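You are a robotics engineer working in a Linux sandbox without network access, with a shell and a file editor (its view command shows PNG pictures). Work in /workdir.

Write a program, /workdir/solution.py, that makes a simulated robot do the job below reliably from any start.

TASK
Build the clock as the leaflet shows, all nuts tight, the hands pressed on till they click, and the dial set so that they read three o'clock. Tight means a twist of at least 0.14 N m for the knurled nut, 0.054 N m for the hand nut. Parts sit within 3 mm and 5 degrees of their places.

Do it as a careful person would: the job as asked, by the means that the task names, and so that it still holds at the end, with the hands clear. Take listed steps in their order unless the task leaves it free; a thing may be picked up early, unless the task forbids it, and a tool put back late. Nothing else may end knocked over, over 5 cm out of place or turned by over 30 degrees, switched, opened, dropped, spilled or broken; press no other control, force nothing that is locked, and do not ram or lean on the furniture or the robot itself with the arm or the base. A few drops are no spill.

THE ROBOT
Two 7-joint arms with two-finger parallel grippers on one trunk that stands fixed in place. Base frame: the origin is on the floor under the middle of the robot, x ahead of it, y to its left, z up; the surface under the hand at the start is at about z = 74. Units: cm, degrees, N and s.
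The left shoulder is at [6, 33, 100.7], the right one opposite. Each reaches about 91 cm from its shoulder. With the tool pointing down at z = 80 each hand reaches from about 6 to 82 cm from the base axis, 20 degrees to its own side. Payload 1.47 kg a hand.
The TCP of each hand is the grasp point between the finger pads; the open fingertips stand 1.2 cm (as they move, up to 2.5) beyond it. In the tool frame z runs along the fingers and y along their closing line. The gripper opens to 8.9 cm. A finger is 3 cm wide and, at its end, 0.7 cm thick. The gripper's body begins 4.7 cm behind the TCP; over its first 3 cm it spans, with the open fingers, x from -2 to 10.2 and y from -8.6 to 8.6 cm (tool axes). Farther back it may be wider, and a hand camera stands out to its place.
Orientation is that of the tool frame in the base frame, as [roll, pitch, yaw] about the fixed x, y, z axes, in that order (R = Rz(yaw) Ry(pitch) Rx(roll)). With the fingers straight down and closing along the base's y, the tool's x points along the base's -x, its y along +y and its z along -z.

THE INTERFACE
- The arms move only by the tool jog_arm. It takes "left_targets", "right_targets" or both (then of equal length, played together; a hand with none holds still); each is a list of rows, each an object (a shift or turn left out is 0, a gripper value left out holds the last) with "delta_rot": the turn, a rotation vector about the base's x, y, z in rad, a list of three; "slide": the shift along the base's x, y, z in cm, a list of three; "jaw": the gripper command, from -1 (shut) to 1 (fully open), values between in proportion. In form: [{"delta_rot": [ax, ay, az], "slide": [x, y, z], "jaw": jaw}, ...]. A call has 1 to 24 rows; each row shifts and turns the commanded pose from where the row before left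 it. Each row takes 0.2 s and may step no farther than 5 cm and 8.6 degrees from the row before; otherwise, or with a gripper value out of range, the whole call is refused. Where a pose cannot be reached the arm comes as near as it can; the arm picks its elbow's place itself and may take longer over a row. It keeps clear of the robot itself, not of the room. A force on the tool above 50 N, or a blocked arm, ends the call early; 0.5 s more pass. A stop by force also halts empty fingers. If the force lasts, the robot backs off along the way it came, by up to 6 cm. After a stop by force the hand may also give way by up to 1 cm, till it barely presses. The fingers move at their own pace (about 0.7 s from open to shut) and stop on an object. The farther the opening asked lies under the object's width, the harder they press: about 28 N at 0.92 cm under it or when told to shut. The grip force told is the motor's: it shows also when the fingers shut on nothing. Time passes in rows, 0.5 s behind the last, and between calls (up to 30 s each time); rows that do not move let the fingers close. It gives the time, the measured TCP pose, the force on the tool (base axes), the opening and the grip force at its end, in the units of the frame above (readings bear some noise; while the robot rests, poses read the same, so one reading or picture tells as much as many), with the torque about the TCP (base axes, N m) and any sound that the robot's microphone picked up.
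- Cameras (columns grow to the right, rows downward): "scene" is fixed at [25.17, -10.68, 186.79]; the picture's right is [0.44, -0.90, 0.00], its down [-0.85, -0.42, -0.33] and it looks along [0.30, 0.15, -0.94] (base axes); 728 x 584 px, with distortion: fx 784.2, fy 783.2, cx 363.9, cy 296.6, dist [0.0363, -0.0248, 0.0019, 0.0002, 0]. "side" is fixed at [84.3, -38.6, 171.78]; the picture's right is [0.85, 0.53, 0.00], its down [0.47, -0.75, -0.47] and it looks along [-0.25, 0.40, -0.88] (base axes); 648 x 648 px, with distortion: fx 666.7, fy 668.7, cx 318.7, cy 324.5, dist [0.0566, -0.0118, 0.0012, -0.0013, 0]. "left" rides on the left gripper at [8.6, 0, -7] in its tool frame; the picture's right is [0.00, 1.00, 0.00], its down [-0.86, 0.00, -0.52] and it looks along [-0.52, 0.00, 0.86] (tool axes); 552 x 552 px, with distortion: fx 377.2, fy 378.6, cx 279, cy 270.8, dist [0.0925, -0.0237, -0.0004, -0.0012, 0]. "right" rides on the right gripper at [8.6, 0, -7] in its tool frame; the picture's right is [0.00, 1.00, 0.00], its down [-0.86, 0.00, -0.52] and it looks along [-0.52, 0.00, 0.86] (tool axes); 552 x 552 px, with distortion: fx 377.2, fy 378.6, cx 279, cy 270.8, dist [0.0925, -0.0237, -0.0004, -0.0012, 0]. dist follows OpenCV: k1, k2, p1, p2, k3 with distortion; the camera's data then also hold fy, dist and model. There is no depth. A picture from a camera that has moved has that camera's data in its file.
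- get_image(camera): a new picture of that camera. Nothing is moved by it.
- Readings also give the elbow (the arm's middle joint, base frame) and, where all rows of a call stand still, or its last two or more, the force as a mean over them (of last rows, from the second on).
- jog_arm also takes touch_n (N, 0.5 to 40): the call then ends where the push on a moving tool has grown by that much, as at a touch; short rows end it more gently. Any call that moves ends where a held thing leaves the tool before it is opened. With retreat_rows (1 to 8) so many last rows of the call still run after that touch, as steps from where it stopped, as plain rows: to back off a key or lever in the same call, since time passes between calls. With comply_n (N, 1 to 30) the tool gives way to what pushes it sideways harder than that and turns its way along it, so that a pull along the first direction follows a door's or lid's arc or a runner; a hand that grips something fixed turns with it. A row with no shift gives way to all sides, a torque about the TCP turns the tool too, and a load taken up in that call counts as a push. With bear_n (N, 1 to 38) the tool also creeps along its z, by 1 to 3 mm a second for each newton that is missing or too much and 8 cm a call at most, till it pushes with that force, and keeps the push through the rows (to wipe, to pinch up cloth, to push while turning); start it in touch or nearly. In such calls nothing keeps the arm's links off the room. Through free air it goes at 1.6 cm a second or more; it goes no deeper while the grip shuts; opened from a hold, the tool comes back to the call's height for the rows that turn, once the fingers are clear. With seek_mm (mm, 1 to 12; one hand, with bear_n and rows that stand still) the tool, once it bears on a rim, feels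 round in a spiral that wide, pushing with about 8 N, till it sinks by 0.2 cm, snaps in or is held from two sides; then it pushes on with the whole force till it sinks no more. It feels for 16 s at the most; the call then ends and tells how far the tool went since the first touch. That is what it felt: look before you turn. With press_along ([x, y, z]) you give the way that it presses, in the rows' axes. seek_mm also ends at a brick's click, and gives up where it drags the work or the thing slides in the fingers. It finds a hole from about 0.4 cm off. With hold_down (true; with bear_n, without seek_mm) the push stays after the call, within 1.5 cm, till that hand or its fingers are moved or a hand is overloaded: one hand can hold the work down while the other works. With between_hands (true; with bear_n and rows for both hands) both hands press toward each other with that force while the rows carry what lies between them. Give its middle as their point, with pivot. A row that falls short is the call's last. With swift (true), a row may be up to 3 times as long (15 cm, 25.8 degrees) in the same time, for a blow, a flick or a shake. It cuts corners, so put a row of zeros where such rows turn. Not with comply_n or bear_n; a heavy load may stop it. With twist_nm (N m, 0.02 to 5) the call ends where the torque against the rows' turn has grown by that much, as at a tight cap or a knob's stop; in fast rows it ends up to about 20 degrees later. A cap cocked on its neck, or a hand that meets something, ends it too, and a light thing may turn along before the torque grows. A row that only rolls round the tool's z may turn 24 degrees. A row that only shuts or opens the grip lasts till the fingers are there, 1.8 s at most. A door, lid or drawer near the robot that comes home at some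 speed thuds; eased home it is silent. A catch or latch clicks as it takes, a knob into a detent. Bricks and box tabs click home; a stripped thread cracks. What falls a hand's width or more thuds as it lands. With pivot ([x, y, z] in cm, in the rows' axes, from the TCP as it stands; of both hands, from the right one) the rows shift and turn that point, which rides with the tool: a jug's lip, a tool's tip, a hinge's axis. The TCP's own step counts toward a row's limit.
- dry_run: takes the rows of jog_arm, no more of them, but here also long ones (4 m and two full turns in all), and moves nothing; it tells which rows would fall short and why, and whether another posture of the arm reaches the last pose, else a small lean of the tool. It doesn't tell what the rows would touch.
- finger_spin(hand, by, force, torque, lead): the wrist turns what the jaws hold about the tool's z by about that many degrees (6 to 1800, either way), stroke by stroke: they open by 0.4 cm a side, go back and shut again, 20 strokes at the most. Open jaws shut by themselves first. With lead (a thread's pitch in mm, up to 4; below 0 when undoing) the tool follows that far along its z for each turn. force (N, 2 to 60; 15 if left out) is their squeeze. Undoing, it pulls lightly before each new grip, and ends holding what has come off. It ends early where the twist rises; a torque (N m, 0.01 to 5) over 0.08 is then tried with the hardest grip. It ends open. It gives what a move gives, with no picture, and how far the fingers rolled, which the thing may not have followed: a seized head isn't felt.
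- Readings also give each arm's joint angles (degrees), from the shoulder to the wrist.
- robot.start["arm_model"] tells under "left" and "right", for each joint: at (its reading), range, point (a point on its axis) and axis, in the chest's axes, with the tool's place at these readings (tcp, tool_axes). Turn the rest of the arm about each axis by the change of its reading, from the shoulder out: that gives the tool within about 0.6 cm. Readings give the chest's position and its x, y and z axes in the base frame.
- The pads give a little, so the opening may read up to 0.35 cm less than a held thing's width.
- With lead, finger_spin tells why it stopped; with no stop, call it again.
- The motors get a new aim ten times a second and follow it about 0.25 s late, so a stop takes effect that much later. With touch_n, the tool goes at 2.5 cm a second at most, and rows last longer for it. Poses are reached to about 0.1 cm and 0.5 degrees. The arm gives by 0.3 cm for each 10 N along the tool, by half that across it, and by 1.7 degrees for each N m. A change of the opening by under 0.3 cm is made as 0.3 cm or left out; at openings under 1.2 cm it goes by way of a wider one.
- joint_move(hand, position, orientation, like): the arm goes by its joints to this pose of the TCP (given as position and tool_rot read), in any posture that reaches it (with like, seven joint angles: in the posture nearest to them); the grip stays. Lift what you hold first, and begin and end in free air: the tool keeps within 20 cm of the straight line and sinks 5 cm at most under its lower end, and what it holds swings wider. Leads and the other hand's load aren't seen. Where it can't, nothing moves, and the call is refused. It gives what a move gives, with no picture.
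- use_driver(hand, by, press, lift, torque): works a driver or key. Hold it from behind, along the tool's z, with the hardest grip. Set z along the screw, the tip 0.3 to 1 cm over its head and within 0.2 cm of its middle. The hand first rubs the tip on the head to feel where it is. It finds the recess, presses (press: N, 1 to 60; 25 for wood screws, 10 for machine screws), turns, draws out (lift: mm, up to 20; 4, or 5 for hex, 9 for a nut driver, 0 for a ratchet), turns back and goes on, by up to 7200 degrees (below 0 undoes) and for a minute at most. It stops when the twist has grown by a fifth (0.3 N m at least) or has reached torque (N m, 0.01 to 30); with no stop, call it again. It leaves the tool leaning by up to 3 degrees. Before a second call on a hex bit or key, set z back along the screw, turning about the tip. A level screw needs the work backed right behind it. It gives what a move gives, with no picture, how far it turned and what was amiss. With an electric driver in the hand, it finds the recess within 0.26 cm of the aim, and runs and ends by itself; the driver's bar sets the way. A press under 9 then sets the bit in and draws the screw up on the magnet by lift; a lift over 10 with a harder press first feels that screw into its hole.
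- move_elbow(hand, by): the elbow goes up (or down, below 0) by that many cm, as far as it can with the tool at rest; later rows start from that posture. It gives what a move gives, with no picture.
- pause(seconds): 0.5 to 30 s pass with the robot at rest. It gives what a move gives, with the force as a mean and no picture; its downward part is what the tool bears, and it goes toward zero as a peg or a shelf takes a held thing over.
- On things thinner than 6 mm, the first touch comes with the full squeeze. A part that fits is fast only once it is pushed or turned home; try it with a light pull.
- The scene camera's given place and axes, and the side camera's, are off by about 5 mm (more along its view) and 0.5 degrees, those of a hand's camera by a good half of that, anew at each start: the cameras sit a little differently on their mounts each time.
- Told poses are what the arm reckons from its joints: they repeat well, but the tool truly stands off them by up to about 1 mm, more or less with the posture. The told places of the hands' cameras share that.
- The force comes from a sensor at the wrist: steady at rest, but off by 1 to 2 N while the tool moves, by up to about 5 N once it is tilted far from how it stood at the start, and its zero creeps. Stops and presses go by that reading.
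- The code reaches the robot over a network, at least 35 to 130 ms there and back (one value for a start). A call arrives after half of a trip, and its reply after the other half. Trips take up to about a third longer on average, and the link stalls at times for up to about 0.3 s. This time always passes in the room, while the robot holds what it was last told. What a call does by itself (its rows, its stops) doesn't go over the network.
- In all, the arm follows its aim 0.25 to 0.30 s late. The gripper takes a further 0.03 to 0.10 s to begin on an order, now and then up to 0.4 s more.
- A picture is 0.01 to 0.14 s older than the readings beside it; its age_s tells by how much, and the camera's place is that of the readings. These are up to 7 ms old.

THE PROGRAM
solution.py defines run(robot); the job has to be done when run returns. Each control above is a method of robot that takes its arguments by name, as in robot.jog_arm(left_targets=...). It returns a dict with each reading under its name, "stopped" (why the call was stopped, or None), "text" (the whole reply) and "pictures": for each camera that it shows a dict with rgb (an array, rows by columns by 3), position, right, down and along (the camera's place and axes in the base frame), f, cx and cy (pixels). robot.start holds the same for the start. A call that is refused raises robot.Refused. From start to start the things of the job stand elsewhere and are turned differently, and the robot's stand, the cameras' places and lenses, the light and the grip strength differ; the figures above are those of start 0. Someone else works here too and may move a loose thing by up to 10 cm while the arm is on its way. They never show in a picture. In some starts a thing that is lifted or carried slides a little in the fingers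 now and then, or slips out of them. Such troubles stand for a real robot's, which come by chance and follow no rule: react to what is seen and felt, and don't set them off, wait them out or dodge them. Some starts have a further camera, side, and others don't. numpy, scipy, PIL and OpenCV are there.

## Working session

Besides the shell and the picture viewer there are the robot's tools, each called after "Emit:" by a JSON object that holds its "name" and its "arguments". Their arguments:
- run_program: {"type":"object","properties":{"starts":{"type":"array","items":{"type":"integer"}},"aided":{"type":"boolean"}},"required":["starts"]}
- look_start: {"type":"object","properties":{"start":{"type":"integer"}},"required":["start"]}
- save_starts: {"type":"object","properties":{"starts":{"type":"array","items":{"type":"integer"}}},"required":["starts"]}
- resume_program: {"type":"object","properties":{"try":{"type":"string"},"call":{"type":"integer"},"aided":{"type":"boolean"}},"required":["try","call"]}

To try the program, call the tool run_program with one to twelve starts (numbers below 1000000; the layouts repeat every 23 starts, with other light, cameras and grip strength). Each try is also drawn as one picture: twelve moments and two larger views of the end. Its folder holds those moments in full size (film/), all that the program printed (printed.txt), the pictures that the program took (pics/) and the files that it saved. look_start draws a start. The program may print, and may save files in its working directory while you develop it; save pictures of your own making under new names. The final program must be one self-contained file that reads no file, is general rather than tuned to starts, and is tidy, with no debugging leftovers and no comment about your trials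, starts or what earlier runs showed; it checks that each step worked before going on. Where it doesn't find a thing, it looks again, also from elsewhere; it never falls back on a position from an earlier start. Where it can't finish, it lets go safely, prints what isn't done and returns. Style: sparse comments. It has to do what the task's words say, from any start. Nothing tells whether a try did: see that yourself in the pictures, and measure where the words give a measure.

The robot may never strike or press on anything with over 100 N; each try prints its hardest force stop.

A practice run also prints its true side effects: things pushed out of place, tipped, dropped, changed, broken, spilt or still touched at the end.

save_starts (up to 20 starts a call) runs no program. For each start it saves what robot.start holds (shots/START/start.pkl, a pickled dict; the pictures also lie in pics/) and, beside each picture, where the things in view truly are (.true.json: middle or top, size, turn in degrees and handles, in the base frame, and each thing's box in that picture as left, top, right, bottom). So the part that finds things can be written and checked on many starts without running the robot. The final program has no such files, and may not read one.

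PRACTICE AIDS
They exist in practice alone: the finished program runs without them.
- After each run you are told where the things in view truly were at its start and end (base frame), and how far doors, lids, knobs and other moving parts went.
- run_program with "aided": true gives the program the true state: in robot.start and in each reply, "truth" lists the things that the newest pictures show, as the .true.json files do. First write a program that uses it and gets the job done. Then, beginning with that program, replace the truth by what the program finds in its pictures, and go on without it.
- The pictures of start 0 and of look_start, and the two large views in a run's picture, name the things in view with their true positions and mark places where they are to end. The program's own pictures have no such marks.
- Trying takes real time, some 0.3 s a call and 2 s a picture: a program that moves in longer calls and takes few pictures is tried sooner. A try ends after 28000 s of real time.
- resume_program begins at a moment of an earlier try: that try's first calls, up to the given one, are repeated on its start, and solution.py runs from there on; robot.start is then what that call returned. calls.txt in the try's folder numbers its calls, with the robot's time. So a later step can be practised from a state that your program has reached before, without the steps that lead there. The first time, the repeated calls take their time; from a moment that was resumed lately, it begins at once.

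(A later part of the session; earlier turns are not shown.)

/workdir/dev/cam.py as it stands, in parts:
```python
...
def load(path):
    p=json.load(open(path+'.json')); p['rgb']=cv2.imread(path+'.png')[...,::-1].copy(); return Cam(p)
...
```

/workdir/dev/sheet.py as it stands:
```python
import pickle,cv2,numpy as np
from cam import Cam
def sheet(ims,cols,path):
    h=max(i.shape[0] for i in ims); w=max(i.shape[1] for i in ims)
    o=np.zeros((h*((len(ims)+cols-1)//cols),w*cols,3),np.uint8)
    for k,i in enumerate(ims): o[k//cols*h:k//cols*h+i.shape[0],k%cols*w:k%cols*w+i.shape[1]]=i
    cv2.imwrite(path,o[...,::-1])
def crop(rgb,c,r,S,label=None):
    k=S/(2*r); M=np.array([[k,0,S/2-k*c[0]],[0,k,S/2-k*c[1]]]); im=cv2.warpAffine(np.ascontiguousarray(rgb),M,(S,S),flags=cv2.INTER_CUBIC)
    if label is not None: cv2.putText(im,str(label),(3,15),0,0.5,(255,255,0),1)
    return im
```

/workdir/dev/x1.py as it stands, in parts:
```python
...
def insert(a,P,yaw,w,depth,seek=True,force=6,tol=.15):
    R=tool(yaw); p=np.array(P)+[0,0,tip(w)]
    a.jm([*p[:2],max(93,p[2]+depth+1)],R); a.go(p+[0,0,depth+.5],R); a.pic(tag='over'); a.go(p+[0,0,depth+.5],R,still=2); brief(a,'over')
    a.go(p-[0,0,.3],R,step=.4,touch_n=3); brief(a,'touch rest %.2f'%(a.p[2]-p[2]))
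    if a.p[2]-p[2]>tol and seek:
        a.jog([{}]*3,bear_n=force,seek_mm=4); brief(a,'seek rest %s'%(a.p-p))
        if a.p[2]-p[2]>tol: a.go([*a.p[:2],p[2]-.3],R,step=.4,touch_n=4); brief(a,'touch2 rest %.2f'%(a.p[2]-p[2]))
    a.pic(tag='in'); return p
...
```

```bash
cd /workdir; cat dev/eng0.py; cat dev/x1.py
```

```text
import numpy as np, cv2, pickle
from scipy.spatial.transform import Rotation as Rot
from scipy.optimize import least_squares
from cam import Cam
from lib0 import Rz,Ry,Rx
np.set_printoptions(precision=3,suppress=True,linewidth=170)
CT=np.array([[0,1,0],[-0.8572,0,-0.515],[-0.515,0,0.8572]]); CP=np.array([8.6,0,-7])
class Shape:
    def __init__(s): s.P=[];s.T=[];s.G=[];s.tubes=[];s.boxes=[];s.sides=[];s.n=0
    def circle(s,r,z,at=(0,0),n=32):
        a=np.arange(n)*2*np.pi/n; s.P.append(np.c_[at[0]+r*np.cos(a),at[1]+r*np.sin(a),a*0+z]); s.T.append(np.c_[-np.sin(a),np.cos(a),a*0]); s.G.append(np.full(n,s.n)); s.n+=1
    def line(s,a,b,n=10,m=0.08):
        a=np.array(a,float);b=np.array(b,float);t=np.linspace(m,1-m,n)[:,None]; s.P.append(a+t*(b-a)); s.T.append(np.tile((b-a)/np.linalg.norm(b-a),(n,1))); s.G.append(np.full(n,s.n)); s.n+=1
    def poly(s,c,z,n=10,close=True):
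        for a,b in list(zip(c,c[1:]+c[:1]))[:None if close else -1]: s.line([*a,z],[*b,z],n)
    def tube(s,r,z0,z1,at=(0,0),ri=0,side=0):
        s.tubes.append((*at,ri,r,z0,z1))
        if side: s.sides.append((*at,r,z0,z1,side))
    def box(s,hx,hy,z0,z1,at=(0,0),ang=0): s.boxes.append((*at,hx,hy,ang,z0,z1))
    def samples(s,eye):
        P=list(s.P);T=list(s.T);G=list(s.G)
        for k,(x,y,r,z0,z1,n) in enumerate(s.sides):
            d=eye[:2]-[x,y]; L=np.hypot(*d); a=np.arctan2(d[1],d[0]); b=np.arccos(min(1,r/L)); z=z0+(z1-z0)*np.linspace(.15,.85,n)
            for sg in(1,-1):
                P.append(np.c_[z*0+x+r*np.cos(a+sg*b),z*0+y+r*np.sin(a+sg*b),z]); T.append(np.tile([0,0,1.],(n,1))); G.append(np.full(n,100+k))
        return np.vstack(P),np.vstack(T),np.concatenate(G)
    def hidden(s,P,eye,e=0.03):
        D=eye-P; D=np.where(np.abs(D)<1e-9,1e-9,D); hid=np.zeros(len(P),bool)
        def slab(o,d,lo,hi): a=(lo-o)/d;b=(hi-o)/d; return np.minimum(a,b),np.maximum(a,b)
        for x,y,ri,r,z0,z1 in s.tubes:
            a,b=slab(P[:,2],D[:,2],z0+e,z1-e); a=np.maximum(a,0);b=np.minimum(b,1); o=P[:,:2]-[x,y]; d=D[:,:2]
            t=np.clip(-(o*d).sum(1)/(d*d).sum(1),a,np.maximum(a,b)); f=lambda t:np.linalg.norm(o+d*t[:,None],axis=1)
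            hid|=(b>a)&(f(t)<r-e)&(np.maximum(f(a),f(b))>ri+e)
        for x,y,hx,hy,ang,z0,z1 in s.boxes:
            R=Rz(ang); o=(P-[x,y,0])@R; d=D@R; d=np.where(np.abs(d)<1e-9,1e-9,d)
            a,b=slab(o,d,np.array([-hx+e,-hy+e,z0+e]),np.array([hx-e,hy-e,z1-e])); hid|=np.minimum(b.min(1),1)>np.maximum(a.max(1),0)
        return hid
class View(Cam):
    def __init__(s,p):
        Cam.__init__(s,p); s.o0=s.o.copy(); s.R0=s.R.copy(); s.img=cv2.GaussianBlur(p['rgb'].astype(np.float32),(0,0),0.6)
    def mount(s,m):
        s.R=Rot.from_rotvec(m[3:]).as_matrix().T@s.R0; s.o=s.o0+m[:3]@s.R0; return s
def measure(v,P,T,L=4):
    u=v.proj(P); t=v.proj(P+0.02*T)-u; ln=np.linalg.norm(t,axis=1); t/=ln[:,None]+1e-9; n=np.c_[-t[:,1],t[:,0]]
    k=np.arange(-L-1,L+1.01,0.5); q=(u[:,None,None]+k[None,:,None,None]*n[:,None,None]+np.array([-1,0,1])[None,None,:,None]*t[:,None,None]).astype(np.float32)
    pr=cv2.remap(v.img,q[...,0].reshape(len(u),-1),q[...,1].reshape(len(u),-1),cv2.INTER_CUBIC).reshape(len(u),len(k),3,3).mean(2)
    g=np.linalg.norm(pr[:,2:]-pr[:,:-2],axis=2); k=k[1:-1]
    pk=(g[:,1:-1]>=g[:,2:])&(g[:,1:-1]>g[:,:-2]); sc=np.where(pk,np.sqrt(g[:,1:-1])*np.exp(-0.5*(k[1:-1]/(0.7*L))**2),0); j=sc.argmax(1)+1; i=np.arange(len(u))
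    a,b,c=g[i,j-1],g[i,j],g[i,j+1]; off=k[j]+0.25*(a-c)/np.minimum(a-2*b+c,-1e-6)
    ok=(sc.max(1)>0)&(b>6)&(u.min(1)>5)&(u.max(1)<546)&(ln>0.1*0.02*25)&~((u[:,1]>335)&((u[:,0]<145)|(u[:,0]>420)))
    return u+off[:,None]*n,n,np.where(ok,np.minimum(1,b/25),0)
def pose(x): return Rz(x[3])@Rot.from_rotvec([np.radians(x[4]),np.radians(x[5]),0]).as_matrix() if len(x)>4 else Rz(x[3])
def bundle(build,dims,free,views,x,mount,fitmount=False,Ls=(8,5,3,2,2),pfree=(0,1,3),shift=0.05,verbose=True):
    dims=dict(dims); x=np.array(x,float); mount=np.array(mount,float); sh=np.zeros((len(views),3)); pfree=list(pfree)
    def geo(S,x,m,sh,i):
        v=views[i].mount(m); v.o=v.o+sh[i]; R=pose(x); eye=(v.o-x[:3])@R; P,T,G=S.samples(eye); return v,P,T,G,R,eye
    for L in Ls:
        S=build(dims); M=[]
        for i in range(len(views)):
            v,P,T,G,R,eye=geo(S,x,mount,sh,i); tg,n,w=measure(v,P@R.T+x[:3],T@R.T,L); w[S.hidden(P,eye)]=0; M.append((tg,n,w,G))
        def unpack(p):
            d=dict(dims); d.update(zip(free,p)); k=len(free); xx=x.copy(); xx[pfree]=p[k:k+len(pfree)]; k+=len(pfree)
            return d,xx,(p[k:k+6]*[1,1,1,.03,.03,.03] if fitmount else mount),p[k+6:].reshape(-1,3)
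        def res(p,raw=False):
            d,xx,m,s_=unpack(p); S=build(d); o=[]
            for i,(tg,n,w,G) in enumerate(M):
                v,P,T,G,R,eye=geo(S,xx,m,s_,i); e=((v.proj(P@R.T+xx[:3])-tg)*n).sum(1); o.append(e if raw else e*w)
            if raw: return o
            return np.r_[np.concatenate(o),s_.ravel()/shift*0.5,0.3*(p[:len(free)]-[dims[f] for f in free]),p[-s_.size-6:-s_.size]*0.1]
        p=np.r_[[dims[f] for f in free],x[pfree],mount/[1,1,1,.03,.03,.03],sh.ravel()]
        r=least_squares(res,p,loss='soft_l1',f_scale=max(0.4,L/6),max_nfev=6); raw=res(r.x,True); dims,x,mount,sh=unpack(r.x)
    e=np.concatenate(raw);w=np.concatenate([m[2] for m in M]);G=np.concatenate([m[3] for m in M])
    if verbose: print('pose',x,'mount',mount[:3],np.degrees(mount[3:]),'mad',np.median(np.abs(e[w>0])),'shift rms',sh.std(0)); print({f:round(float(dims[f]),3) for f in free})
    return dims,x,mount,sh
def draw(v,S,x,r=None,size=400,label=None):
    from sheet import crop
    R=pose(x); eye=(v.o-x[:3])@R; P,T,G=S.samples(eye); u=v.proj(P[~S.hidden(P,eye)]@R.T+x[:3]); c=(u.max(0)+u.min(0))/2; r=r or np.ptp(u,axis=0).max()*0.62
    im=crop(v.rgb,c,r,size,label)
    for q in (u-c)*size/2/r+size/2: cv2.circle(im,tuple(np.round(q*16).astype(int)),14,(255,0,255),-1,cv2.LINE_AA,4)
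    return im
from lib0 import *
def tip(w): return np.sqrt(5.5**2-(w/2-.9)**2)-3
def brief(a,tag):
    r=a.r; extra=[l for l in r['text'].split('\n') if not l.startswith(('t:','left_','right_','chest','left joints','right joints'))]
    print(tag,'t',r['t'],a.p,'F',a.g('force'),'M',a.g('moment'),'w',a.g('opening'),a.g('grasp_force'),r['stopped'],extra)
def tr(a,name):
    T=a.pic(tag='t:'+name).get('truth') or []
    for t in T:
        if t['name']==name: print('   truth',t['name'],t['centre'],t['yaw'],t['tilt'],t['foot_top_z'])
OFF={'left':np.array([.05,.1,0]),'right':np.array([-.12,-.08,0])}
def PL(a,x,y,z): return np.array([40.81,-4.09,74])+OFF[a.h]+Rz(-95)@[x,y,z]
def pick(a,P,yaw,w,wopen,pitch=0):
    R=tool(yaw,pitch); p=np.array(P)-R[:,2]*tip(w)
    a.jm([*(p-R[:,2]*3)[:2],92],R); a.go(p-R[:,2]*3,R,jaw=wopen/4.45-1); a.go(p,R,step=1); brief(a,'at')
    a.jaw(0); brief(a,'shut'); a.go(p+[0,0,3],R,step=1); brief(a,'lift'); a.go([*p[:2],92],R); a.pic(tag='held')
def insert(a,P,yaw,w,depth,seek=True,force=6,tol=.15):
    R=tool(yaw); p=np.array(P)+[0,0,tip(w)]
    a.jm([*p[:2],max(93,p[2]+depth+1)],R); a.go(p+[0,0,depth+.5],R); a.pic(tag='over'); a.go(p+[0,0,depth+.5],R,still=2); brief(a,'over')
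    a.go(p-[0,0,.3],R,step=.4,touch_n=3); brief(a,'touch rest %.2f'%(a.p[2]-p[2]))
    if a.p[2]-p[2]>tol and seek:
        a.jog([{}]*3,bear_n=force,seek_mm=4); brief(a,'seek rest %s'%(a.p-p))
        if a.p[2]-p[2]>tol: a.go([*a.p[:2],p[2]-.3],R,step=.4,touch_n=4); brief(a,'touch2 rest %.2f'%(a.p[2]-p[2]))
    a.pic(tag='in'); return p
def leave(a,w,name):
    a.jaw(w); brief(a,'open'); a.go(a.p+[0,0,3],step=1); a.go([*a.p[:2],94]); tr(a,name)
def park(a): a.jm([38,a.sg*48,102],tool(0))
```

```bash
cd /workdir; sed -i "s/^        print('jm %.1fs'.*$/        pass/" dev/lib0.py; grep -n "pass" dev/lib0.py; cat > /tmp/a.py <<'E'
import sys; sys.path.insert(0,'/workdir/dev')
import pickle,numpy as np,cv2
from sheet import *
for s in (57,59,60):
    L=pickle.load(open(f'/workdir/runs/007_start{s}/log.pkl','rb'))
    print(s,[l['tag'] for l in L][12:])
L=pickle.load(open(f'/workdir/runs/007_start59/log.pkl','rb'))
sheet([cv2.resize(l['pic']['rgb'],(400,400),interpolation=cv2.INTER_AREA) for l in L[:12]],4,'/workdir/view/a.png')
sheet([cv2.resize(l['pic']['rgb'],(330,330),interpolation=cv2.INTER_AREA) for l in L[12:]],6,'/workdir/view/b.png')
E
python /tmp/a.py; du -sh runs/*; df -h /workdir | tail -1
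```

```text
68:        pass
57 ['cal', 'cal', 'cal', 'cal', 'cal2', 'copper wheel', 'copper wheel', 'escape wheel', 'escape wheel', 'clock bell', 'clock bell', 'hour hand', 'hour hand', 'cal', 'cal', 'cal', 'cal', 'cal2', 'front plate', 'front plate']
59 ['cal', 'cal', 'cal', 'cal', 'cal2', 'spring barrel', 'copper wheel', 'copper wheel', 'clock anchor', 'clock anchor', 'clock bell', 'clock bell', 'hour hand', 'hour hand', 'cal', 'cal', 'cal', 'cal', 'cal2', 'front plate', 'front plate', 'knurled nut', 'knurled nut']
60 ['cal', 'cal', 'cal', 'cal', 'cal2', 'clock anchor', 'clock anchor', 'clock bell', 'clock bell', 'hour hand', 'hour hand', 'cal', 'cal', 'cal', 'cal', 'cal2', 'front plate']
1.9M	runs/003_start13
13M	runs/004_start29
107M	runs/005_start20
42M	runs/006_start20
45M	runs/007_start57
48M	runs/007_start59
44M	runs/007_start60
/dev/vda        252G  2.0G   80G   3% /
```

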